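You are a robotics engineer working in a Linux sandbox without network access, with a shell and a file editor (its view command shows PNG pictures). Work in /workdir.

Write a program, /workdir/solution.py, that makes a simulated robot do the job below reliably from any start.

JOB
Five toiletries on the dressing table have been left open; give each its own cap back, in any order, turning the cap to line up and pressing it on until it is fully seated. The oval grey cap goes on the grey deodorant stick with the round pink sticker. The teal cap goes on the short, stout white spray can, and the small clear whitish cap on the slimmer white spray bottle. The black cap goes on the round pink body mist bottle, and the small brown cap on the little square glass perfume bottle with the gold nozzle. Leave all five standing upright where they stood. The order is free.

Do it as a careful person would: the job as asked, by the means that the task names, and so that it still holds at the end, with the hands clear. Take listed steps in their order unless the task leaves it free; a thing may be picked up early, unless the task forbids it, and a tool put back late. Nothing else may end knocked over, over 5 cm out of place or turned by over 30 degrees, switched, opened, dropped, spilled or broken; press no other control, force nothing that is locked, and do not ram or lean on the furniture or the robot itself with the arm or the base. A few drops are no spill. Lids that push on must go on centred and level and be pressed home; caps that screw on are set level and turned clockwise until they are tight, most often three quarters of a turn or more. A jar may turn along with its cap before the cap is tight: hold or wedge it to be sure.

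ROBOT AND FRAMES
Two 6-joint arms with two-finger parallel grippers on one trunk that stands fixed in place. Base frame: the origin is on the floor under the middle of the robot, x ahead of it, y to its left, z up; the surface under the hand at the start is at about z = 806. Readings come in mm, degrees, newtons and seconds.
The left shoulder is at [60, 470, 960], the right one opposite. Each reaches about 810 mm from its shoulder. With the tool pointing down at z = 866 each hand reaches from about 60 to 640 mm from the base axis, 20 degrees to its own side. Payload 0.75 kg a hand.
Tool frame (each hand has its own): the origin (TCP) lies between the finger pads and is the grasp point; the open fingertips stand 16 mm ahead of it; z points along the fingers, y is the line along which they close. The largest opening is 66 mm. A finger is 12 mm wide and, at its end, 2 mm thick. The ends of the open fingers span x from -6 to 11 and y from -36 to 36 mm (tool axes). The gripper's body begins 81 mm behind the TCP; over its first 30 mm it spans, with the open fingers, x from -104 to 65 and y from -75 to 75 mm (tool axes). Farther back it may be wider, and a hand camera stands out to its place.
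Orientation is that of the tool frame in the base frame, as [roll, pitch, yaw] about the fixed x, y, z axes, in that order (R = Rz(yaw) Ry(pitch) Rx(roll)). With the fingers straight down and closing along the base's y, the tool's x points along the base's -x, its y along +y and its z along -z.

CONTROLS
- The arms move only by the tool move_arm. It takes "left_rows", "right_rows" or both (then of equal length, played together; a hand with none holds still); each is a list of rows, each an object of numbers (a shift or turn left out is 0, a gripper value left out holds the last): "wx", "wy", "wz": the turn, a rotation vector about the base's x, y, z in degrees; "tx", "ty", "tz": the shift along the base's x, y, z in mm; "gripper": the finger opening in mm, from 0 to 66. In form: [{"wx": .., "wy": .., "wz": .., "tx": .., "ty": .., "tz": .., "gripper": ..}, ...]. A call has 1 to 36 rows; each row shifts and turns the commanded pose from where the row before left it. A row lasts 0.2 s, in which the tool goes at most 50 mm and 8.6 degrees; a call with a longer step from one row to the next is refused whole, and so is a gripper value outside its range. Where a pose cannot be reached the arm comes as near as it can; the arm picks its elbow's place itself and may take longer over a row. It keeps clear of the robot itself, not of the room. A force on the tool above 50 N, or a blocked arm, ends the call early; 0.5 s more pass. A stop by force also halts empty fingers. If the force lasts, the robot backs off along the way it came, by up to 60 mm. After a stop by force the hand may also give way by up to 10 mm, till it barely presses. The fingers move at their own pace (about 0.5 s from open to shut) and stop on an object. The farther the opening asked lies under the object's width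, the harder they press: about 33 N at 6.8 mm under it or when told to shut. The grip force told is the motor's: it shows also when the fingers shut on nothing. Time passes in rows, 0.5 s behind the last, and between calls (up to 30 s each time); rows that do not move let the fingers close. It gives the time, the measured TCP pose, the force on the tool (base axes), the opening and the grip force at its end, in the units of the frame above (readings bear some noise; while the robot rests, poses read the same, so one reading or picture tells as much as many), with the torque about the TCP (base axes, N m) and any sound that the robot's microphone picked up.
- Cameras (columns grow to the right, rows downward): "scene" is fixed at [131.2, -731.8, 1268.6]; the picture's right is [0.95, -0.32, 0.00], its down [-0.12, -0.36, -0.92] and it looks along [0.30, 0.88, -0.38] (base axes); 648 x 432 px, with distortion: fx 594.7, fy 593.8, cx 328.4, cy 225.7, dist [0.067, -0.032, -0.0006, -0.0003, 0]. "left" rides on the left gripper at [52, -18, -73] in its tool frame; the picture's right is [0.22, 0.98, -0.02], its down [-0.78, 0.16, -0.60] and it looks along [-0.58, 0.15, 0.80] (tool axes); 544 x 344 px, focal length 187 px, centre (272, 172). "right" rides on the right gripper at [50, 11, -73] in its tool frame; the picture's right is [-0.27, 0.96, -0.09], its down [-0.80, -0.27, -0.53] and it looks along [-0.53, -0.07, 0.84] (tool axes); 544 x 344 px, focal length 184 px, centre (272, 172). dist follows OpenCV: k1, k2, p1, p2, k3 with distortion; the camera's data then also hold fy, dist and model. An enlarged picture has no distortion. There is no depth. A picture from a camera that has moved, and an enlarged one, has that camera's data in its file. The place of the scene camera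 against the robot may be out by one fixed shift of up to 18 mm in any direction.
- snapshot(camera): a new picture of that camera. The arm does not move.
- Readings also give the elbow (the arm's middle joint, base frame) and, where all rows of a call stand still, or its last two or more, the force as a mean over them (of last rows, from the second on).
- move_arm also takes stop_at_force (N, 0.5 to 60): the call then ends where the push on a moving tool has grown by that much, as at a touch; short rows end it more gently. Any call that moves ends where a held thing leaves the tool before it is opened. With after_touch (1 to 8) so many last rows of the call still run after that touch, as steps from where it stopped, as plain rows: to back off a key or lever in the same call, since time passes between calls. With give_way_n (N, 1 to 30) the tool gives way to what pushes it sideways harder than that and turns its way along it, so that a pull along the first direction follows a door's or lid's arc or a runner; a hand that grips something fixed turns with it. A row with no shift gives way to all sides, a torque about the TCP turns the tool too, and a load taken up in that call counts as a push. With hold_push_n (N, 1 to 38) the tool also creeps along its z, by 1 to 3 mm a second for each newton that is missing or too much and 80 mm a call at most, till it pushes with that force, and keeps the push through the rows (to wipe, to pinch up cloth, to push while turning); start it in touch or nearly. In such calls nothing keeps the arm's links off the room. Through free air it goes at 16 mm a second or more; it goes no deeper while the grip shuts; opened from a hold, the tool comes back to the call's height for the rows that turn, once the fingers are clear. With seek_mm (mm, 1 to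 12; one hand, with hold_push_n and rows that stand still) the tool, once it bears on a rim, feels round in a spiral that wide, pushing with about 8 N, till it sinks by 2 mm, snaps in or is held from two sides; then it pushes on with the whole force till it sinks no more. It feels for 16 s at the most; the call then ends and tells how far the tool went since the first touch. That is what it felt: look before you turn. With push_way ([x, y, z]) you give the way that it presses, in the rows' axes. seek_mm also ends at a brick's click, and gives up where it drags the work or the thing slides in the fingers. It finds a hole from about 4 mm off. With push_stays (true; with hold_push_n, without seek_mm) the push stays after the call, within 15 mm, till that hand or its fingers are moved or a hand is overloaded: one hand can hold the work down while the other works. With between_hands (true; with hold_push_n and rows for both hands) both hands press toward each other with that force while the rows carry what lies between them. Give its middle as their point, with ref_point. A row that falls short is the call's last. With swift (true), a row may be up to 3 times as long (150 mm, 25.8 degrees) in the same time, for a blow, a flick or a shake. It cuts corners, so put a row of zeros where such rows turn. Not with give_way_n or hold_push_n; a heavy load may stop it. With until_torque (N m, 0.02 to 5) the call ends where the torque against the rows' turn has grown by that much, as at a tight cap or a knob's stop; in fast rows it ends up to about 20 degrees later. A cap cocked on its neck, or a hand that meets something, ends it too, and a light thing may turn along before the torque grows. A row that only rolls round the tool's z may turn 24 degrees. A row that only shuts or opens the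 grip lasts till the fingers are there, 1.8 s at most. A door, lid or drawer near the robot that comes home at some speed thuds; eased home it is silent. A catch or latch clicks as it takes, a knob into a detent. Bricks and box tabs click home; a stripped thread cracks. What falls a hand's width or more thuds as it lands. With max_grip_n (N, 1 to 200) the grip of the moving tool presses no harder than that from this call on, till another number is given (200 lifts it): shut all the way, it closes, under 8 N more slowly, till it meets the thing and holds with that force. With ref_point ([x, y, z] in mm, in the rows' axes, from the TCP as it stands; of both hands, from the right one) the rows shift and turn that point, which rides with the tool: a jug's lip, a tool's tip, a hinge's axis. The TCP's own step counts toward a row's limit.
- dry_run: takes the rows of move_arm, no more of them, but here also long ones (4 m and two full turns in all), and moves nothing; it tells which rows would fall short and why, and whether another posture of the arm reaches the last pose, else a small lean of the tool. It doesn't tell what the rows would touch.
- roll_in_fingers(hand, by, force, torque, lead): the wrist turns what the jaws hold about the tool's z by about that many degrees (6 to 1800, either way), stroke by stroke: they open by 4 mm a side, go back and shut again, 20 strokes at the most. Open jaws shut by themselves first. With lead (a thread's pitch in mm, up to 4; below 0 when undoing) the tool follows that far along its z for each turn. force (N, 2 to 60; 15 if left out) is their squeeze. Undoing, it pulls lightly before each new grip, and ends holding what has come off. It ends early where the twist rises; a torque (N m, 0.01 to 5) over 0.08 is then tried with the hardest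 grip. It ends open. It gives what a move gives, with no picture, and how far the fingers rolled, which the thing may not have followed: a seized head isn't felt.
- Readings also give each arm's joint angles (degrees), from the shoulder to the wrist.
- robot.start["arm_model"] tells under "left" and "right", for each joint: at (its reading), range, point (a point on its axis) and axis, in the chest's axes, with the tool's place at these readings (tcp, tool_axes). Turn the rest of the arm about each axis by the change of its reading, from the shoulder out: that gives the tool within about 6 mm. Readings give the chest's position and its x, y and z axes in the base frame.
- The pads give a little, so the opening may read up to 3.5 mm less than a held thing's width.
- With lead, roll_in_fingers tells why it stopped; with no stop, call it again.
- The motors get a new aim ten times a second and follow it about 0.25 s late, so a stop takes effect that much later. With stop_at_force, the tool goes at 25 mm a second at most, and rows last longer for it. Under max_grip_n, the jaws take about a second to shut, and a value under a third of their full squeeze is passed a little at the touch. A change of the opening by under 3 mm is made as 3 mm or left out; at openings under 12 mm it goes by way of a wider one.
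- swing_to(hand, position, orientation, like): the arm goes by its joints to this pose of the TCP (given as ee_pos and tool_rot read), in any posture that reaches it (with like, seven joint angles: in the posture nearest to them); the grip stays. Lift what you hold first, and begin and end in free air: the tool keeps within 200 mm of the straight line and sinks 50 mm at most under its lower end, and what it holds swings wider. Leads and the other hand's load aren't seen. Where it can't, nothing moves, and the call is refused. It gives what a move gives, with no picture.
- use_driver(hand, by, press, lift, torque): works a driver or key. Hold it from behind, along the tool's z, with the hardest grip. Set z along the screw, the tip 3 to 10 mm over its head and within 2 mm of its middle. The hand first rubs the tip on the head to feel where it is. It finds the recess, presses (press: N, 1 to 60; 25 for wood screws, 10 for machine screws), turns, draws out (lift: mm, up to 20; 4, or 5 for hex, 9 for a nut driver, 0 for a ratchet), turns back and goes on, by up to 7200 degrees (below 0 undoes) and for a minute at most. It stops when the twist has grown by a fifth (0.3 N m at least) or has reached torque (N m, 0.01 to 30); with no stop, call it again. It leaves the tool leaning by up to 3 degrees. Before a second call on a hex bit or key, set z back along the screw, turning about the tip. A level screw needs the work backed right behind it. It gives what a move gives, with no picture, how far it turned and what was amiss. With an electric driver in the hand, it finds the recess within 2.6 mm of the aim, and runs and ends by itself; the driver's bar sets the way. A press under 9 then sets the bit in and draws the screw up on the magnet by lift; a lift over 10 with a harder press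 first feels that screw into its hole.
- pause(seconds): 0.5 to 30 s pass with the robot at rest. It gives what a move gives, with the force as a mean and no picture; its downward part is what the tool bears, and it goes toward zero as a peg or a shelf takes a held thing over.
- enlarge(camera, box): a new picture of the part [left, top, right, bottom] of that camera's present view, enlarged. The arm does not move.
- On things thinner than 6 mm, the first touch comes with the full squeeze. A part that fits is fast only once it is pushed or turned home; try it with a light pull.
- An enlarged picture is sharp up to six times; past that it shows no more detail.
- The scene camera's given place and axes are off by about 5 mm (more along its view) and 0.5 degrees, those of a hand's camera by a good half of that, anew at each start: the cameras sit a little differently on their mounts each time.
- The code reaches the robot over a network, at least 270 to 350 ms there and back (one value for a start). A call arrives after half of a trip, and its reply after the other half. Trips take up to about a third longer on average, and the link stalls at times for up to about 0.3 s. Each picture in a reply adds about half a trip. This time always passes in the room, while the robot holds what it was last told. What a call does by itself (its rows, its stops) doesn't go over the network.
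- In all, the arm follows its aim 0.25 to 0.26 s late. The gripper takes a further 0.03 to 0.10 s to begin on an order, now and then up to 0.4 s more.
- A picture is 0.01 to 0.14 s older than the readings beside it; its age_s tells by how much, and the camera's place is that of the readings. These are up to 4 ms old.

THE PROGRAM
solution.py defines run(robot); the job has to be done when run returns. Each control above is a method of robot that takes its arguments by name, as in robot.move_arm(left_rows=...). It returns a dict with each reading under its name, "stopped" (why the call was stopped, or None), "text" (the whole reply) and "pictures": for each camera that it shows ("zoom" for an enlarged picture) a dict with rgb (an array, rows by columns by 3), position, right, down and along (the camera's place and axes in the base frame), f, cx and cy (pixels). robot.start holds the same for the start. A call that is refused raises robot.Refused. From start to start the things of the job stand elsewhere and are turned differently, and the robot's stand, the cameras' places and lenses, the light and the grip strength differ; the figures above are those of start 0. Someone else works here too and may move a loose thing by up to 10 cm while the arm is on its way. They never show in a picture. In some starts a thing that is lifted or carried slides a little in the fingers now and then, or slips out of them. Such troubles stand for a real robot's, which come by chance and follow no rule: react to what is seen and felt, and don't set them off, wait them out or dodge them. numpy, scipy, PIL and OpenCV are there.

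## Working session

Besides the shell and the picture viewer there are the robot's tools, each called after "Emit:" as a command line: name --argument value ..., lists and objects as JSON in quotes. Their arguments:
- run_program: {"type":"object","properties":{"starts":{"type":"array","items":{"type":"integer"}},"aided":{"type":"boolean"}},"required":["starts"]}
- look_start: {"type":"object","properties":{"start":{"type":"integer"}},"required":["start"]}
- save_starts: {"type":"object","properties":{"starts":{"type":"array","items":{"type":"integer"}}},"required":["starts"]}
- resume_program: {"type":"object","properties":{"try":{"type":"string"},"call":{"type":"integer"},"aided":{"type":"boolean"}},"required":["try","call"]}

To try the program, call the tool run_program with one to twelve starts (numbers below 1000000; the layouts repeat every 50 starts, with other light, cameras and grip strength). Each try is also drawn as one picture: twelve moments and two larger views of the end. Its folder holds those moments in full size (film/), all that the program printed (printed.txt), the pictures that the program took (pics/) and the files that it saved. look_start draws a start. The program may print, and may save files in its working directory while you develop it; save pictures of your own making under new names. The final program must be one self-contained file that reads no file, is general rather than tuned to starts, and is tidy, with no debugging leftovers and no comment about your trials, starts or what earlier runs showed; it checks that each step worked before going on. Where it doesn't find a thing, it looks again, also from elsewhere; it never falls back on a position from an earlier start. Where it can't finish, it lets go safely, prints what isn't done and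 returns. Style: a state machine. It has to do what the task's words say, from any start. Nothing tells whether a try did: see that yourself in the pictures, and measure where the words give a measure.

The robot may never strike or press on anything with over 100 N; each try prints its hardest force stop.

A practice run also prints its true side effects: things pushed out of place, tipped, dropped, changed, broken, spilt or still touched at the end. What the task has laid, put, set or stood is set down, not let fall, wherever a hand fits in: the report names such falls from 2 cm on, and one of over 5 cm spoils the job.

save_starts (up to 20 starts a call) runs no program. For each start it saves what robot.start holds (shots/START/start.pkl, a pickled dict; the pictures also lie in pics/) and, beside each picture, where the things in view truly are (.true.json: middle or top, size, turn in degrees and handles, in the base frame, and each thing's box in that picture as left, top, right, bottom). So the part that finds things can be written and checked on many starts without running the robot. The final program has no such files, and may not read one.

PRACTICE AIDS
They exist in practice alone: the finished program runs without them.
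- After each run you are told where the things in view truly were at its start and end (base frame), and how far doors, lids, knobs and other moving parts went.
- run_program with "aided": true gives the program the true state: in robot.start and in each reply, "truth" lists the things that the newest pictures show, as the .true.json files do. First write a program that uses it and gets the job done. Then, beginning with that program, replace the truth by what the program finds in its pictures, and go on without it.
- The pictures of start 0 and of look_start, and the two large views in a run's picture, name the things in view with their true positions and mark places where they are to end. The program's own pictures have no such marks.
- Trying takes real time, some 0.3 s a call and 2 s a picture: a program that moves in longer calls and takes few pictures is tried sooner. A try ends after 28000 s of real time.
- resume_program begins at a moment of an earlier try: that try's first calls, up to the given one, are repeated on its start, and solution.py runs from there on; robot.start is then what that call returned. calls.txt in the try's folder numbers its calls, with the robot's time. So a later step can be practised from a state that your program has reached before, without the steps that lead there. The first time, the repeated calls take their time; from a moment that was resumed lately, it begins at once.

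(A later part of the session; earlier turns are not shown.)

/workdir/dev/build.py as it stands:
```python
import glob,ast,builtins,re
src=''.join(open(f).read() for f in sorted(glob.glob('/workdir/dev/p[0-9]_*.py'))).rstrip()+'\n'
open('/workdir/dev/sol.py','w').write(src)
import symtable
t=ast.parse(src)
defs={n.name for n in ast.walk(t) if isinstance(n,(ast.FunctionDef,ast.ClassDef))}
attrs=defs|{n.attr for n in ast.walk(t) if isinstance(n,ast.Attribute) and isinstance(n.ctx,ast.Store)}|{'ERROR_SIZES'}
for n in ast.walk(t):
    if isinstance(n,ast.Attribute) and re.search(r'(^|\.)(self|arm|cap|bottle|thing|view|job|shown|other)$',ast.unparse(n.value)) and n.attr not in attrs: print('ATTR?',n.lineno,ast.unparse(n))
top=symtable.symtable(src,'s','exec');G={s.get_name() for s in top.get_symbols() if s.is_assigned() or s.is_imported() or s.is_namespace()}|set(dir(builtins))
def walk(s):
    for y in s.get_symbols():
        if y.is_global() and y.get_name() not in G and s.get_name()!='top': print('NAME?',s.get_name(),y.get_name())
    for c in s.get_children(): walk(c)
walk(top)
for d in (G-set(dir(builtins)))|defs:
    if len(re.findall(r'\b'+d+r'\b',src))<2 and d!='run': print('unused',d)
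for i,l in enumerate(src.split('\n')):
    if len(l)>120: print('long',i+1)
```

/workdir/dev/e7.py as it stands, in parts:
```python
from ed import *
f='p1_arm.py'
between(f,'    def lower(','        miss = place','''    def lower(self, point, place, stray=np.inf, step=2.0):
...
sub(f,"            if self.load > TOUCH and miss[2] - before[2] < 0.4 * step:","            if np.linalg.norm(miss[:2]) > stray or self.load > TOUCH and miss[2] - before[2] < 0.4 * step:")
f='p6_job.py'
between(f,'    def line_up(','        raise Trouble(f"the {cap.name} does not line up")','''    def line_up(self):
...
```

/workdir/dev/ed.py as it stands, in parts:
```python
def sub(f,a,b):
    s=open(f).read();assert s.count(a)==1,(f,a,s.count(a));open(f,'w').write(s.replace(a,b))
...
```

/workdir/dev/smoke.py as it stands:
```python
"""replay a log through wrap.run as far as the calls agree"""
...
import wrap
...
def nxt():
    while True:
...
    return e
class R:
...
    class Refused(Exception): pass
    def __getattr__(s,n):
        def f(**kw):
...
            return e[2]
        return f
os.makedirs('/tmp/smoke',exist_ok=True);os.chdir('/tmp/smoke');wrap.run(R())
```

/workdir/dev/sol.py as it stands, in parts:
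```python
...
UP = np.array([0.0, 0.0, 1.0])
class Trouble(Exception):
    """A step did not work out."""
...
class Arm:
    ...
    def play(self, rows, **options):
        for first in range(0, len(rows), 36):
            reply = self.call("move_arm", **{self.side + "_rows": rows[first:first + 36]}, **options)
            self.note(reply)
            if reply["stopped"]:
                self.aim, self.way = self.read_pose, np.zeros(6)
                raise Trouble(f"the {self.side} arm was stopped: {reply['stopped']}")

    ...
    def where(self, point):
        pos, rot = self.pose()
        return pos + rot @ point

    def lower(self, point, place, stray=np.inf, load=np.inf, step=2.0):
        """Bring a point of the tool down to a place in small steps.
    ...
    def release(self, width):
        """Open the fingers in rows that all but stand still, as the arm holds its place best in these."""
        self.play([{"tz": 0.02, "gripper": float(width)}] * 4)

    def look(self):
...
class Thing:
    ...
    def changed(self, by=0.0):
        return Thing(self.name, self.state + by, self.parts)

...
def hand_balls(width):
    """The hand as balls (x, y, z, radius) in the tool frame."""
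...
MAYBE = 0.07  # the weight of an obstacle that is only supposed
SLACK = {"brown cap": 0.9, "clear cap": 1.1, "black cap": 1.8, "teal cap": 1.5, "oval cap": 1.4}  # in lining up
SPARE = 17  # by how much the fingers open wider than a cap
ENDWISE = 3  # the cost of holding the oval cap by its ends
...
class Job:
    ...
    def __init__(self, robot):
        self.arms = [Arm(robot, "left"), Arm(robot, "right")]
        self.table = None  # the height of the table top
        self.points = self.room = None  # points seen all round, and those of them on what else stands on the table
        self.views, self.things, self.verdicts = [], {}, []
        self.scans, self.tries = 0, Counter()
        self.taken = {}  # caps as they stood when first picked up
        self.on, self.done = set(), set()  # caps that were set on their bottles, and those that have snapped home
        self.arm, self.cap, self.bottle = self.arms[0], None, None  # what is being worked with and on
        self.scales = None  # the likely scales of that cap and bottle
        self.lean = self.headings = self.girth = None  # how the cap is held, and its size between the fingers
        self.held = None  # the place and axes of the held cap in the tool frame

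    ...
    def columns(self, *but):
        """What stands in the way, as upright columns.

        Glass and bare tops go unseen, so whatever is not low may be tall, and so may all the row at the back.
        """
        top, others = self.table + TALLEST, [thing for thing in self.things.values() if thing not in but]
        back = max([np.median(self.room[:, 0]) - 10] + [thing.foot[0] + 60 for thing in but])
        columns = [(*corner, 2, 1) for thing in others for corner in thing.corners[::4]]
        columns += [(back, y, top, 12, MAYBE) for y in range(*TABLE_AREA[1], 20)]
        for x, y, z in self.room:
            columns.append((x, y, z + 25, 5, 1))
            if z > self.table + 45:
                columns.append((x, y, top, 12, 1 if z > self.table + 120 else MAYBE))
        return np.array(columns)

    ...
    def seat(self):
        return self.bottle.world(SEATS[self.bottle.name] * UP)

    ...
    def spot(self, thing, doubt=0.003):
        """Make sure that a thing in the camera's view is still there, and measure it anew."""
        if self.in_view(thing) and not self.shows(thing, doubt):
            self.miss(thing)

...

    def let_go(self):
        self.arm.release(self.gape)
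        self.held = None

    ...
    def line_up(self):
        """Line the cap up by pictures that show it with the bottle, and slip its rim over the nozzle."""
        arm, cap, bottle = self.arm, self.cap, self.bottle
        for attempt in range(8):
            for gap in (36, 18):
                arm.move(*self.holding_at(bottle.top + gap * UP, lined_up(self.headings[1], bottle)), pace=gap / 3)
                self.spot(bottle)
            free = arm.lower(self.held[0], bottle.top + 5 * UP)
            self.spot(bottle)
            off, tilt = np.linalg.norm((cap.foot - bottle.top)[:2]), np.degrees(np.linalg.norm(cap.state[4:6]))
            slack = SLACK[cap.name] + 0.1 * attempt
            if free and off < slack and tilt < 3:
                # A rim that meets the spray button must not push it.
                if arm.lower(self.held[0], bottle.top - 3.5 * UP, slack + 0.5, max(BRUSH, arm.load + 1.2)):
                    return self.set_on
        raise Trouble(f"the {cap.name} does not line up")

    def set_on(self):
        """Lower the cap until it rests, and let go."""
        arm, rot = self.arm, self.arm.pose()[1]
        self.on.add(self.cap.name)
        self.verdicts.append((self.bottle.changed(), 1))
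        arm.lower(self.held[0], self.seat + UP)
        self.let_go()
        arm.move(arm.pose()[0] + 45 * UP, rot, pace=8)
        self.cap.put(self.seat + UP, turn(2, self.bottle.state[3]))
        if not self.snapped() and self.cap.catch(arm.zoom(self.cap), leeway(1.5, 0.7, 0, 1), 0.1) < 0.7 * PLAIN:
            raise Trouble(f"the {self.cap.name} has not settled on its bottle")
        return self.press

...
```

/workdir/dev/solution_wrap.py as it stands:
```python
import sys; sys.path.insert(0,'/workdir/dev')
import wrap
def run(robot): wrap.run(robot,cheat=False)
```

Emit:
resume_program --try "027_start7004" --call 123 --aided true

```text
start 7004: the program ran to its end; ended at 263 s after 5 calls; force stops 0; side effects: the hand isn't clear of deo stick/cap; picture: runs/032_start7004/film.png
truly, at the start (base frame, mm): deodorant stick middle [364.0, 179.0, 772.0], turned -111.0 degrees; dry shampoo can middle [474.0, 179.0, 767.0], turned 18.0 degrees; small face mist middle [460.0, -55.0, 770.0], turned -70.0 degrees; pink body mist middle [410.0, -130.0, 772.0], turned -143.0 degrees; square perfume bottle middle [472.0, -255.0, 760.0], turned 92.0 degrees; dry shampoo can spray button middle [474.0, 179.0, 817.0], slid to -0.0 (shut 0.0, open 4.0); green mousse can cap middle [564.0, 142.0, 927.0], turned -135.0 degrees; dry shampoo can cap middle [304.0, 174.0, 743.0], turned -50.0 degrees; small face mist cap middle [308.0, 73.0, 741.0], turned -82.0 degrees; pink body mist spray button middle [410.0, -130.0, 826.0], slid to -0.0 (shut 0.0, open 4.0); small face mist spray button middle [460.0, -55.0, 823.0], slid to -0.0 (shut 0.0, open 4.0); round perfume bottle cap middle [575.0, 264.0, 927.0], turned -95.0 degrees; deodorant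 stick cap middle [311.0, 260.0, 742.0], turned -91.0 degrees; green mousse can middle [564.0, 142.0, 822.0], turned -135.0 degrees; pink body mist cap middle [305.0, -38.0, 742.0], turned -126.0 degrees; lip balm lid middle [588.0, 206.0, 833.0], turned -91.0 degrees
truly, at the end (base frame, mm): deodorant stick middle [365.0, 178.0, 772.0], turned -112.0 degrees; dry shampoo can middle [474.0, 179.0, 767.0], turned 18.0 degrees; small face mist middle [460.0, -55.0, 770.0], turned -70.0 degrees; pink body mist middle [410.0, -130.0, 772.0], turned -143.0 degrees; square perfume bottle middle [472.0, -255.0, 760.0], turned 92.0 degrees; deodorant stick cap middle [365.0, 179.0, 813.0], turned 69.0 degrees; dry shampoo can cap middle [304.0, 174.0, 743.0], turned -50.0 degrees; dry shampoo can spray button middle [474.0, 179.0, 817.0], slid to -0.0 (shut 0.0, open 4.0); small face mist cap middle [308.0, 73.0, 741.0], turned -82.0 degrees; green mousse can middle [564.0, 142.0, 822.0], turned -135.0 degrees; lilac liner brush middle [536.0, 288.0, 824.0], turned -175.0 degrees; nail polish cap middle [575.0, 178.0, 766.0], turned -62.0 degrees; nail polish bottle middle [575.0, 178.0, 748.0], turned -62.0 degrees; lip balm pot middle [588.0, 206.0, 827.0], turned -91.0 degrees; lip balm lid middle [588.0, 206.0, 833.0], turned -91.0 degrees; green mousse can cap middle [564.0, 142.0, 927.0], turned -135.0 degrees
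truly, parts that move: dry shampoo can spray button slides from 0 (shut) to 4 (open) mm: -0 at the start, -0 to -0 on the way, -0 at the end; pink body mist spray button slides from 0 (shut) to 4 (open) mm: -0 at the start, -0 to -0 on the way, -0 at the end; small face mist spray button slides from 0 (shut) to 4 (open) mm: -0 at the start, -0 to -0 on the way, -0 at the end; drop-shaped perfume bottle spray button slides from 0 (shut) to 4 (open) mm: -0 at the start, -0 to -0 on the way, -0 at the end; peach perfume bottle spray button slides from 0 (shut) to 4 (open) mm: -0 at the start, -0 to -0 on the way, -0 at the end; square perfume bottle spray button slides from 0 (shut) to 4 (open) mm: -0 at the start, -0 to -0 on the way, -0 at the end; curler handle turns from 0 (shut) to 15 (open) degrees: -0 at the start, -0 to -0 on the way, -0 at the end; deodorant spray button slides from 0 (shut) to 3 (open) mm: -0 at the start, -0 to -0 on the way, -0 at the end
s [364.0, 178.6, 825.2] [1.9, -1.1, 5.9] 25.5 7.3 None [([364.0, 179.0, 772.0], 0), ([364.0, 179.0, 814.0], 1)]
pushed [365.5, 177.2, 823.2] [1.6, -0.6, 15.7] 25.6 7.1 None [([365.0, 178.0, 773.0], 1), ([366.0, 178.0, 813.0], 0)]
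open [365.1, 177.5, 823.2] [-1.9, 2.3, -1.2] 42.5 0.1 None [([365.0, 178.0, 772.0], 0), ([365.0, 179.0, 813.0], 0)]
```

```bash
cd /workdir/dev; cat p3_things.py p4_find.py; grep -h RESTED ../runs/02[3457]*/out.txt | awk '{print $2,$4}' | sort -k1,1 -k2,2n | awk '{a[$1]=a[$1]" "$2} END{for(k in a) print k,a[k]}'
```

```text
# -------------------------------------------------------------------- things

def loft(*rings, squareness=2.0):
    """Corners of a convex solid through rings (height, half length[, half width])."""
    angles = np.linspace(0, 2 * np.pi, 32, endpoint=False)
    circle = np.c_[np.cos(angles), np.sin(angles)]
    circle = np.sign(circle) * np.abs(circle) ** (2 / squareness)
    return np.vstack([np.c_[circle * ring[1:], np.full(len(angles), ring[0])] for ring in rings])


# Each shape is a list of convex parts, from the top down, at its usual size.
SHAPES = {
    "perfume bottle": [loft((78.8, 5.45), (86.3, 5.45), (87.3, 4.4)),
                       loft((65.6, 6.65), (72.85, 6.65), (73.7, 6.2)),
                       loft((1.0, 15.9, 10.2), (62.7, 15.9, 10.2), (64.6, 14.8, 9.8), squareness=10)],
    "body mist": [loft((102.1, 5.35), (109.9, 5.35), (110.7, 4.55)),
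                  loft((87.9, 10.3), (96.3, 10.45), (97.0, 10.2)),
                  loft((0, 16.2), (3.6, 18.35), (81.5, 18.35), (88.0, 12.0))],
    "spray bottle": [loft((98.35, 5.55), (105.45, 5.55), (106.4, 5.05)),
                     loft((83.5, 7.15), (92.55, 7.2), (93.2, 6.6)),
                     loft((0.3, 12.2), (3.25, 13.45), (75.05, 13.4), (83.4, 7.9))],
    "spray can": [loft((92.25, 5.7), (99.5, 5.75), (100.4, 5.2)),
                  loft((79.0, 8.9), (86.4, 8.95), (87.0, 8.4)),
                  loft((0.2, 16.15), (3.3, 17.4), (75.05, 17.3), (77.45, 15.05))],
    "deodorant stick": [loft((73.1, 18.3, 8.7), (87.8, 18.6, 8.5), (92.7, 16.4, 7.3), (98.6, 7.4, 3.7), squareness=2.5),
                        loft((73.1, 24.45, 14.2), squareness=2.5),
                        loft((1.7, 21.8, 12.85), (73.1, 24.4, 14.35), squareness=2.5)],
    "brown cap": [loft((0, 10.3), (28.8, 10.3), (29.9, 9.5))],
    "black cap": [loft((0, 16.8), (32.9, 16.8), (34.2, 15.4))],
    "clear cap": [loft((29.0, 9.5)), loft((0, 9.45)), loft((0, 9.45), (29.0, 9.45)),
                  loft((0, 11.0), (29.3, 11.0), (30.55, 10.2))],
    "teal cap": [loft((0, 17.25), (33.95, 17.2), (35.8, 15.85))],
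    "oval cap": [loft((0, 24.45, 14.3), (20.85, 25.25, 14.6), (26.8, 22.3, 12.95), (35.4, 10.4, 5.75), squareness=2.5)],
}
PAIRS = {"brown cap": "perfume bottle", "black cap": "body mist", "clear cap": "spray bottle",
         "teal cap": "spray can", "oval cap": "deodorant stick"}
PLAY = (0, 1), (0.1, 0.5)  # between postures so many radians apart, two views may disagree by so many mm
SEATS = {"perfume bottle": 66.2, "body mist": 88.3, "spray bottle": 83.6, "spray can": 79.0, "deodorant stick": 73.4}


class Thing:
    """A shape with a state: its foot (3), yaw, tilt (2), and the logs of its width and height scales."""

    def __init__(self, name, state, parts=None):
        self.name, self.state = name, np.array(state, float)
        self.parts = parts or SHAPES[name]
        self.views, self.shares = [], []  # its close pictures, and how much of its outline each showed

    @property
    def is_open(self):
        return self.name in SEATS and self.parts is SHAPES[self.name]

    @property
    def foot(self):
        return self.state[:3]

    @property
    def size(self):
        return np.ptp(np.vstack(self.parts), axis=0) * np.exp(self.state[[6, 6, 7]])

    @property
    def top(self):
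        return self.world(np.array([0, 0, self.parts[0][:, 2].max()]))

    @property
    def rot(self):
        return from_rotvec([self.state[4], self.state[5], 0]) @ turn(2, self.state[3])

    @property
    def corners(self):
        return self.world(np.vstack(self.parts))

    @property
    def cover(self):
        """The faces of a convex solid round the thing."""
        return ConvexHull(self.changed([0, 0, -0.5, 0, 0, 0, 0.05, 0.03]).corners).equations

    def world(self, points):
        return (points * np.exp(self.state[[6, 6, 7]])) @ self.rot.T + self.foot

    def changed(self, by=0.0):
        return Thing(self.name, self.state + by, self.parts)

    def put(self, foot, rot):
        tilt = unit(np.cross(UP, rot[:, 2])) * np.arccos(np.clip(rot[2, 2], -1, 1))
        level = from_rotvec(-tilt) @ rot
        self.state[:6] = *foot, np.arctan2(level[1, 0], level[0, 0]), *tilt[:2]

    def outline(self, view, spacing):
        """Points of the shape, about spacing mm apart, on its outline in a view, and their normals there."""
        spacing *= view.scale_at(self.top)
        points, normals, covers = [], [], []
        for part in self.parts:
            pixels = view.project(self.world(part))
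            ring = cv2.convexHull(pixels.astype(np.float32), returnPoints=False)[:, 0]
            after = np.roll(ring, -1)
            sides = pixels[after] - pixels[ring]
            outward = unit(sides[:, ::-1] * [1, -1])
            ends = np.r_[0, np.cumsum(np.linalg.norm(sides, axis=1))]
            count = int(np.clip(ends[-1] / spacing, 8, 300))
            along = np.interp((np.arange(count) + 0.5) / count * ends[-1], ends, np.arange(len(ends)))
            side, share = along.astype(int), (along % 1)[:, None]
            places = pixels[ring[side]] + share * sides[side]
            bare = np.ones(count, bool)
            for directions, bounds in covers:
                bare &= (places @ directions.T - bounds).max(1) > 0.5
            covers.append((outward, np.sum(outward * pixels[ring], 1)))
            points.append((part[ring[side]] * (1 - share) + part[after[side]] * share)[bare])
            normals.append(outward[side][bare])
        return np.vstack(points), np.vstack(normals)

    def edges(self, view, shift, reach, spacing):
        """Outline points in sight, their normals, the edges within reach mm of them, and how plain these are."""
        points, normals = self.outline(view, spacing)
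        seen = view.sees(self.world(points))
        points, normals, scale = points[seen], normals[seen], view.scale_at(self.top)
        pixels = view.project(self.world(points)) + shift * scale
        return points, normals, *view.edges_near(pixels, normals, 1.5 + reach * scale)

    def fit(self, views, leeway, reaches=(4, 2.5, 1.5, 0.8), spacing=2.0, likely=None):
        """Draw the outline onto the edges in the views; gives the share of it that then lies on an edge.

        leeway is how far each value may stray from the likely state. The last view counts as exact,
        while the others may be a little out, as the arm's joints have some play.
        """
        likely = self.state.copy() if likely is None else likely
        shifts = np.zeros((len(views), 2))
        play = np.array([np.interp(np.linalg.norm(view.q - views[-1].q), *PLAY) for view in views[:-1]])[:, None]
        for reach in reaches:
            found = [self.edges(view, shift, reach, spacing) for view, shift in zip(views, shifts)]
            if sum(len(f[0]) for f in found) < 12:
                return 0.0
            points, normals, edges, plain = (np.concatenate(column) for column in zip(*found))
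            owner = np.repeat(np.arange(len(views)), [len(f[0]) for f in found])
            scale = np.array([view.scale_at(self.top) for view in views])[owner, None]
            normals = normals / (0.5 + 0.4 * reach * scale)

            def gaps(thing):
                places = thing.world(points)
                pixels = np.vstack([view.project(places[owner == k]) for k, view in enumerate(views)])
                return np.sum((pixels + shifts[owner] * scale - edges) * normals, 1)

            off = gaps(self)
            slopes = np.column_stack([(gaps(self.changed(step / 1e3)) - off) * 1e3 for step in leeway]
                                     + [mm * normals * scale * (owner[:, None] == k) for k, mm in enumerate(play)])
            strayed = np.r_[np.linalg.solve(leeway, self.state - likely), (shifts[:-1] / play).ravel()]
            for _ in range(4):
                weights = 0.3 * plain / (1 + off**2) ** 1.5
                change = -np.linalg.solve(slopes.T * weights @ slopes + np.eye(len(strayed)),
                                          slopes.T @ (weights * off) + strayed)
                strayed, off = strayed + change, off + slopes @ change
            self.state, shifts[:-1] = likely + strayed[:8] @ leeway, play * strayed[8:].reshape(-1, 2)
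        return float(np.mean(plain * np.exp(-off**2 / 2)))

    def adopt_best(self, trials, shares, margin=0.0):
        """Take on the state of the best of some fits; the first is kept unless another beats it by the margin."""
        best = np.argmax(shares) if max(shares) > shares[0] + margin else 0
        self.state = trials[best].state
        return shares[best]

    def catch(self, view, leeway, margin=0.0):
        """Fit to one view from several beginnings, since a bright edge inside can hold the outline fast."""
        steps = [(0, 0), (-2, 0), (2, 0), (0, -2), (0, 2), (0, -4), (0, 4)]
        trials = [self.changed(np.r_[view.rot[:, :2] @ step, np.zeros(5)]) for step in steps]
        shares = [trial.fit([view], leeway, (2, 1.5, 1, 0.6), 1.5, self.state) for trial in trials]
        return self.adopt_best(trials, shares, margin)

    def size_up(self, views, leeway):
        """Fit to views from several heights, since the sides of a bottle fit at any of them."""
        trials = [self.changed(np.r_[np.zeros(7), step] / 100) for step in (0, -3, 3, -6, 6, -9, 9, -12, 12)]
        return self.adopt_best(trials, [trial.fit(views, leeway) for trial in trials], 0.03)


def leeway(place=0.0, height=0.0, yaw=0.0, tilt=0.0, size=0.0):
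    """How far a fit may move a thing: mm, mm, degrees, degrees and a share of its size."""
    return np.diag(np.r_[place, place, height, np.radians([yaw, tilt, tilt]), size, size] + 1e-6)


def capped(cap):
    """The shape of a cap's bottle with the cap on it."""
    return [SHAPES[cap][-1] + SEATS[PAIRS[cap]] * UP, SHAPES[PAIRS[cap]][-1]]


# ----------------------------------------------------------------- searching

TABLE_AREA = (225, 670), (-400, 550)  # in x and in y
YAWS = {"perfume bottle": 6, "deodorant stick": 6, "oval cap": 10}  # turns to try for shapes that are not round
SHEER = "perfume bottle", "clear cap"  # their outlines are faint
# Brightness, redness and yellowness against the table top: of each body and of each open bottle's nozzle.
TINTS = {"perfume bottle": [(-0.27, 0.17, 0.06), (-0.47, 0.11, 0.21)], "brown cap": [(-0.7, 0.35, 0.24)],
         "body mist": [(-0.4, 0.5, -0.21), (-1.45, 0.04, -0.04)], "black cap": [(-1.35, 0.04, -0.04)],
         "spray bottle": [(0.14, 0.01, -0.01), (0.2, 0.03, -0.02)], "clear cap": [(0.3, 0.02, -0.04)],
         "spray can": [(0.26, 0.02, -0.04), (0.15, 0.03, -0.02)], "teal cap": [(-0.25, -0.88, 0.01)],
         "deodorant stick": [(0.1, 0.05, -0.02), (0.25, 0.03, -0.02)], "oval cap": [(0.18, 0.045, -0.015)]}


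def table_height(views):
    """The height of the level plane on which the fine patterns of the views agree best."""
    patterns = []
    for view in views:
        grey = np.log(cv2.cvtColor(view.rgb, cv2.COLOR_RGB2GRAY).astype(np.float32) + 10)
        fine = cv2.GaussianBlur(grey, None, 1.0) - cv2.GaussianBlur(grey, None, 2.5)
        patterns.append(np.clip(fine / 0.01, -1, 1) * view.clear)
    plane = np.dstack(np.meshgrid(np.arange(240, 500, 2), np.arange(-330, 430, 2), 0.0))
    heights, agreement = views[0].tool[0][2] - np.arange(150, 470, 2.0), []
    for height in heights:
        laid = np.array([view.read(pattern, plane + height * UP) for view, pattern in zip(views, patterns)])
        own = np.sum(laid**2)
        agreement.append((np.sum(laid.sum(0) ** 2) - own) / (np.sum(np.abs(laid).sum(0) ** 2) - own))
    return heights[np.argmax(agreement)]


def best_views(thing, views, count):
    """The views that show most of a thing, and show it largest."""
    corners = thing.corners[None, ::12]
    shares = [(view.read(view.clear, corners).mean(), view) for view in views]
    shares.sort(key=lambda pair: np.linalg.norm(pair[1].pos - thing.foot) / (pair[0] + 1e-3))
    return [view for share, view in shares if share > 0.6][:count]


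def off_colour(thing, views, shifts=np.zeros((1, 1, 3))):
    """How unlike its own colours a thing looks, shifted so: about 1 is usual, and over 10 it is something else."""
    patches = [thing.parts[-1]] + [np.vstack(thing.parts[:2])] * thing.is_open
    off = []
    for patch, usual in zip(patches, TINTS[thing.name]):
        inside = thing.world(0.5 * patch.mean(0) + 0.5 * patch[::7]) + shifts
        seen = np.median(np.hstack([view.tints(inside) for view in views]), 1)
        spread = np.array([0.25, 0.04, 0.04]) + np.array([0, 0.12, 0.1]) * abs(usual[1])
        off.append(np.sum(((seen - usual) / spread) ** 2, 1))
    return np.mean(off, 0)


def likely_places(model, views, count=12):
    """Where on the table, and how turned, a thing best suits the colours and the grain of the views."""
    shifts = np.dstack(np.meshgrid(*[np.arange(-26, 27, 4.0)] * 2, 0)).reshape(-1, 1, 3)
    turns = YAWS.get(model.name, 1)
    found = []
    for x in np.arange(*TABLE_AREA[0], 56) + 28:
        for y in np.arange(*TABLE_AREA[1], 56) + 28:
            thing = Thing(model.name, np.r_[x, y, model.state[2:]], model.parts)
            chosen = best_views(thing, views, 7)
            if len(chosen) < 2:
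                continue
            unlike = 0.015 * np.minimum(off_colour(thing, chosen, shifts), 40)
            for thing.state[3] in np.arange(turns) * np.pi / turns:
                score = -unlike
                for view in chosen:
                    points, normals = thing.outline(view, 6.0)
                    doubled = np.c_[normals[:, 0] ** 2 - normals[:, 1] ** 2, 2 * normals.prod(1)]
                    grain = view.read(view.grain, thing.world(points) + shifts)
                    score += np.sum(grain * doubled, 2).mean(1) / (len(chosen) + 0.5)
                found.append(np.c_[score, thing.state + np.pad(shifts[:, 0], ((0, 0), (0, 5)))])
    found, things = np.vstack(found + [np.zeros((0, 9))]), []
    while len(found) and len(things) < count:
        things.append(Thing(model.name, found[found[:, 0].argmax(), 1:], model.parts))
        found = found[np.linalg.norm(found[:, 1:3] - things[-1].foot[:2], axis=1) > 22]
    return things


def candidates(models, views, verdicts):
    """Things that suit the models in shape and colour, each with a score.

    verdicts are earlier finds, each with 1 where a close look bore it out and -1 where it did not.
    """
    rated = []
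    for model in models:
        free = leeway(5, 3, 20 * (model.name in YAWS), 0, 0.05 if model.name in PAIRS else 0.025)
        for guess in likely_places(model, views):
            near = best_views(guess, views, 8)
            if not near or off_colour(guess, near)[0] > 30:
                continue
            trials = {reaches: guess.changed() for reaches in ((5, 4, 2.5, 2, 1.5, 0.8), (2, 2, 2, 1.5, 1.5, 0.8))}
            share, reaches = max((trial.fit(near, free, reaches), reaches) for reaches, trial in trials.items())
            thing = trials[reaches]
            stretch = np.sum(np.linalg.solve(free, thing.state - model.state)[6:] ** 2)
            score = share - 0.02 * off_colour(thing, near)[0] - 0.005 * stretch
            credit = sum(verdict for earlier, verdict in verdicts
                         if earlier.name == thing.name and np.linalg.norm(earlier.foot - thing.foot) < 12)
            if score > (0.2 if thing.name in SHEER else 0.3):
                rated.append((score + 0.1 * credit + 0.05 * thing.is_open, thing))
    return rated


def best_of(rated):
    """The best candidate of each name; each place goes to the thing that fits it best."""
    things = {}
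    for _, thing in sorted(rated, key=lambda pair: -pair[0]):
        if all(np.linalg.norm(thing.foot - other.foot) > 20 for other in things.values()):
            things.setdefault(thing.name, thing)
    return things


brown  -61.5 -0.2 0.7 0.9 0.9 1.1 1.3 1.3 1.4 1.5 2.0 2.3 2.9 3.0 4.3 5.6 6.0 6.0 6.1 6.2 6.5 6.5 6.7 6.7 6.7 6.8 6.8 6.8 7.3 7.4 7.5 7.5 7.5 7.6 7.9 8.0 8.0 8.1
oval  -77.3 -74.8 1.1 1.3 1.3 1.3 1.4 1.4 1.4 1.4 1.5 1.5 1.5 1.5 1.6 1.6 1.6 1.7 1.8 1.8 1.9 1.9 1.9 2.0 2.0 2.1 2.2 2.3 2.3 2.4 2.6 2.7 3.0 3.2 3.2 3.2 3.3 3.4
clear  -87.0 -84.9 -84.4 -2.3 0.4 0.7 0.9 1.0 1.1 1.2 1.3 1.3 1.3 1.4 1.5 2.3 2.3 2.3 2.3 2.4 2.4 2.5 2.6 2.6 2.7 2.9 2.9 7.9 8.2 8.5 8.5 8.7 8.7 8.9 9.0 9.0 9.1 9.3 9.7
black  0.6 1.0 1.2 1.2 1.4 1.4 1.4 1.5 1.5 1.6 1.6 1.7 1.7 1.8 1.9 1.9 1.9 2.0 2.0 2.0 2.0 2.1 2.1 2.4 2.5 2.5 2.6 2.7 2.8 2.8 3.0 3.0 3.1 3.2 3.2 69.1 69.8
teal  -72.9 0.7 0.9 0.9 1.2 1.2 1.2 1.3 1.3 1.4 1.4 1.4 1.4 1.5 1.5 1.6 1.6 1.6 1.6 1.6 1.7 1.7 1.8 1.9 2.0 2.1 2.2 2.5 2.6 2.6 2.6 2.9 2.9 3.0 3.0 3.2 15.7
```

```bash
cd /workdir/dev; cat ed.py; python3 - <<'E'
from ed import sub
sub('p1_arm.py','''        """Open the fingers in rows that all but stand still, as the arm holds its place best in these."""
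        self.play([{"tz": 0.02, "gripper": float(width)}] * 4)
''','''        """Open the fingers, by a crack at first so that a squeezed cap cannot spring off.

        The rows all but stand still, as the arm holds its place best in these.
        """
        for opening in (min(self.width + 3.3, width), width):
            self.play([{"tz": 0.02, "gripper": float(opening)}] * 3)
''')
sub('p6_job.py','''SPARE = 17 ''','''COLLAR = 12  # no bottle's collar holds a cap up by more than this
SPARE = 17 ''')
sub('p6_job.py','''        self.views, self.things, self.verdicts = [], {}, []
''','''        self.bumps = []  # points where the hand may have touched something unseen
        self.views, self.things, self.verdicts = [], {}, []
''')
sub('p6_job.py','''        for x, y, z in self.room:
''','''        columns += [(*point, 5, MAYBE) for point in self.bumps]
        for x, y, z in self.room:
''')
sub('p6_job.py','''    def let_go(self):
''','''    def bumped(self):
        """Something unseen holds the hand up; it may stand under any part that is beside or behind the bottle."""
        for *centre, radius in hand_balls(self.arm.width):
            point = self.arm.where(centre) - radius * UP
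            if point[0] > self.seat[0] - 20 and np.linalg.norm((point - self.seat)[:2]) > 50:
                self.bumps.append(point)
        raise Trouble(f"the hand is held up over the {self.bottle.name}")

    def let_go(self):
''')
sub('p6_job.py','''        arm, cap, bottle = self.arm, self.cap, self.bottle
        for attempt in range(8):''','''        arm, cap, bottle, hitches = self.arm, self.cap, self.bottle, 0
        for attempt in range(8):''')
sub('p6_job.py','''            free = arm.lower(self.held[0], bottle.top + 5 * UP)
            self.spot(bottle)
''','''            free = arm.lower(self.held[0], bottle.top + 5 * UP)
            self.spot(bottle)
            hitches += not free
            if hitches > 1:
                self.bumped()
''')
sub('p6_job.py','''        self.on.add(self.cap.name)
        self.verdicts.append((self.bottle.changed(), 1))
        arm.lower(self.held[0], self.seat + UP)
        self.let_go()
''','''        self.verdicts.append((self.bottle.changed(), 1))
        arm.lower(self.held[0], self.seat + UP)
        if arm.where(self.held[0])[2] > self.seat[2] + COLLAR:
            self.bumped()
        self.on.add(self.cap.name)
        self.let_go()
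''')
E
python3 build.py; timeout 560 python3 smoke.py 025_start34 2>&1 | tail -5; cp solution_wrap.py ../solution.py; cp sol.py sol_033.py
```

```text
def sub(f,a,b):
    s=open(f).read();assert s.count(a)==1,(f,a,s.count(a));open(f,'w').write(s.replace(a,b))
def between(f,a,b,new):
    s=open(f).read();i=s.index(a);j=s.index(b,i);open(f,'w').write(s[:i]+new+s[j:])
37 ['202224', '192564']
72 ['202224', '192636']
73 ['347028', '198716']
CRASH
done 0 
```

```bash
cd /workdir/dev; cat smoke.py; ls -t /tmp/*/out.txt /tmp/out.txt out.txt 2>/dev/null | head -2; tail -8 $(ls -t /tmp/*/out.txt /tmp/out.txt out.txt 2>/dev/null | head -1) | cut -c1-200
```

```text
"""replay a log through wrap.run as far as the calls agree"""
import sys,os,pickle,cv2;sys.path.insert(0,'/workdir/dev')
import wrap
F=open('/workdir/runs/'+sys.argv[1]+'/log.pkl','rb')
def nxt():
    while True:
        e=pickle.load(F)
        if e[0]!='note': break
    for p in e[2].get('pictures',{}).values(): p['rgb']=cv2.imdecode(p.pop('png'),1)
    return e
class R:
    start=nxt()[2];k=0
    class Refused(Exception): pass
    def __getattr__(s,n):
        def f(**kw):
            R.k+=1;e=nxt()
            if e[0]!=n: raise RuntimeError(f'diverged at {R.k}')
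            return e[2]
        return f
os.makedirs('/tmp/smoke',exist_ok=True);os.chdir('/tmp/smoke');wrap.run(R())
/tmp/smoke/out.txt
    reply = getattr(self.robot, control)(**arguments)
  File "/workdir/dev/rec.py", line 19, in call
    r=fn(**kw); s.n+=1; s.dump(name,kw,r)
  File "/workdir/dev/smoke.py", line 18, in f
    if e[0]!=n: raise RuntimeError(f'diverged at {R.k}')
                ^^^^^^^^^^^^^^^^^^^^^^^^^^^^^^^^^^^^^^^^
RuntimeError: diverged at 126
```

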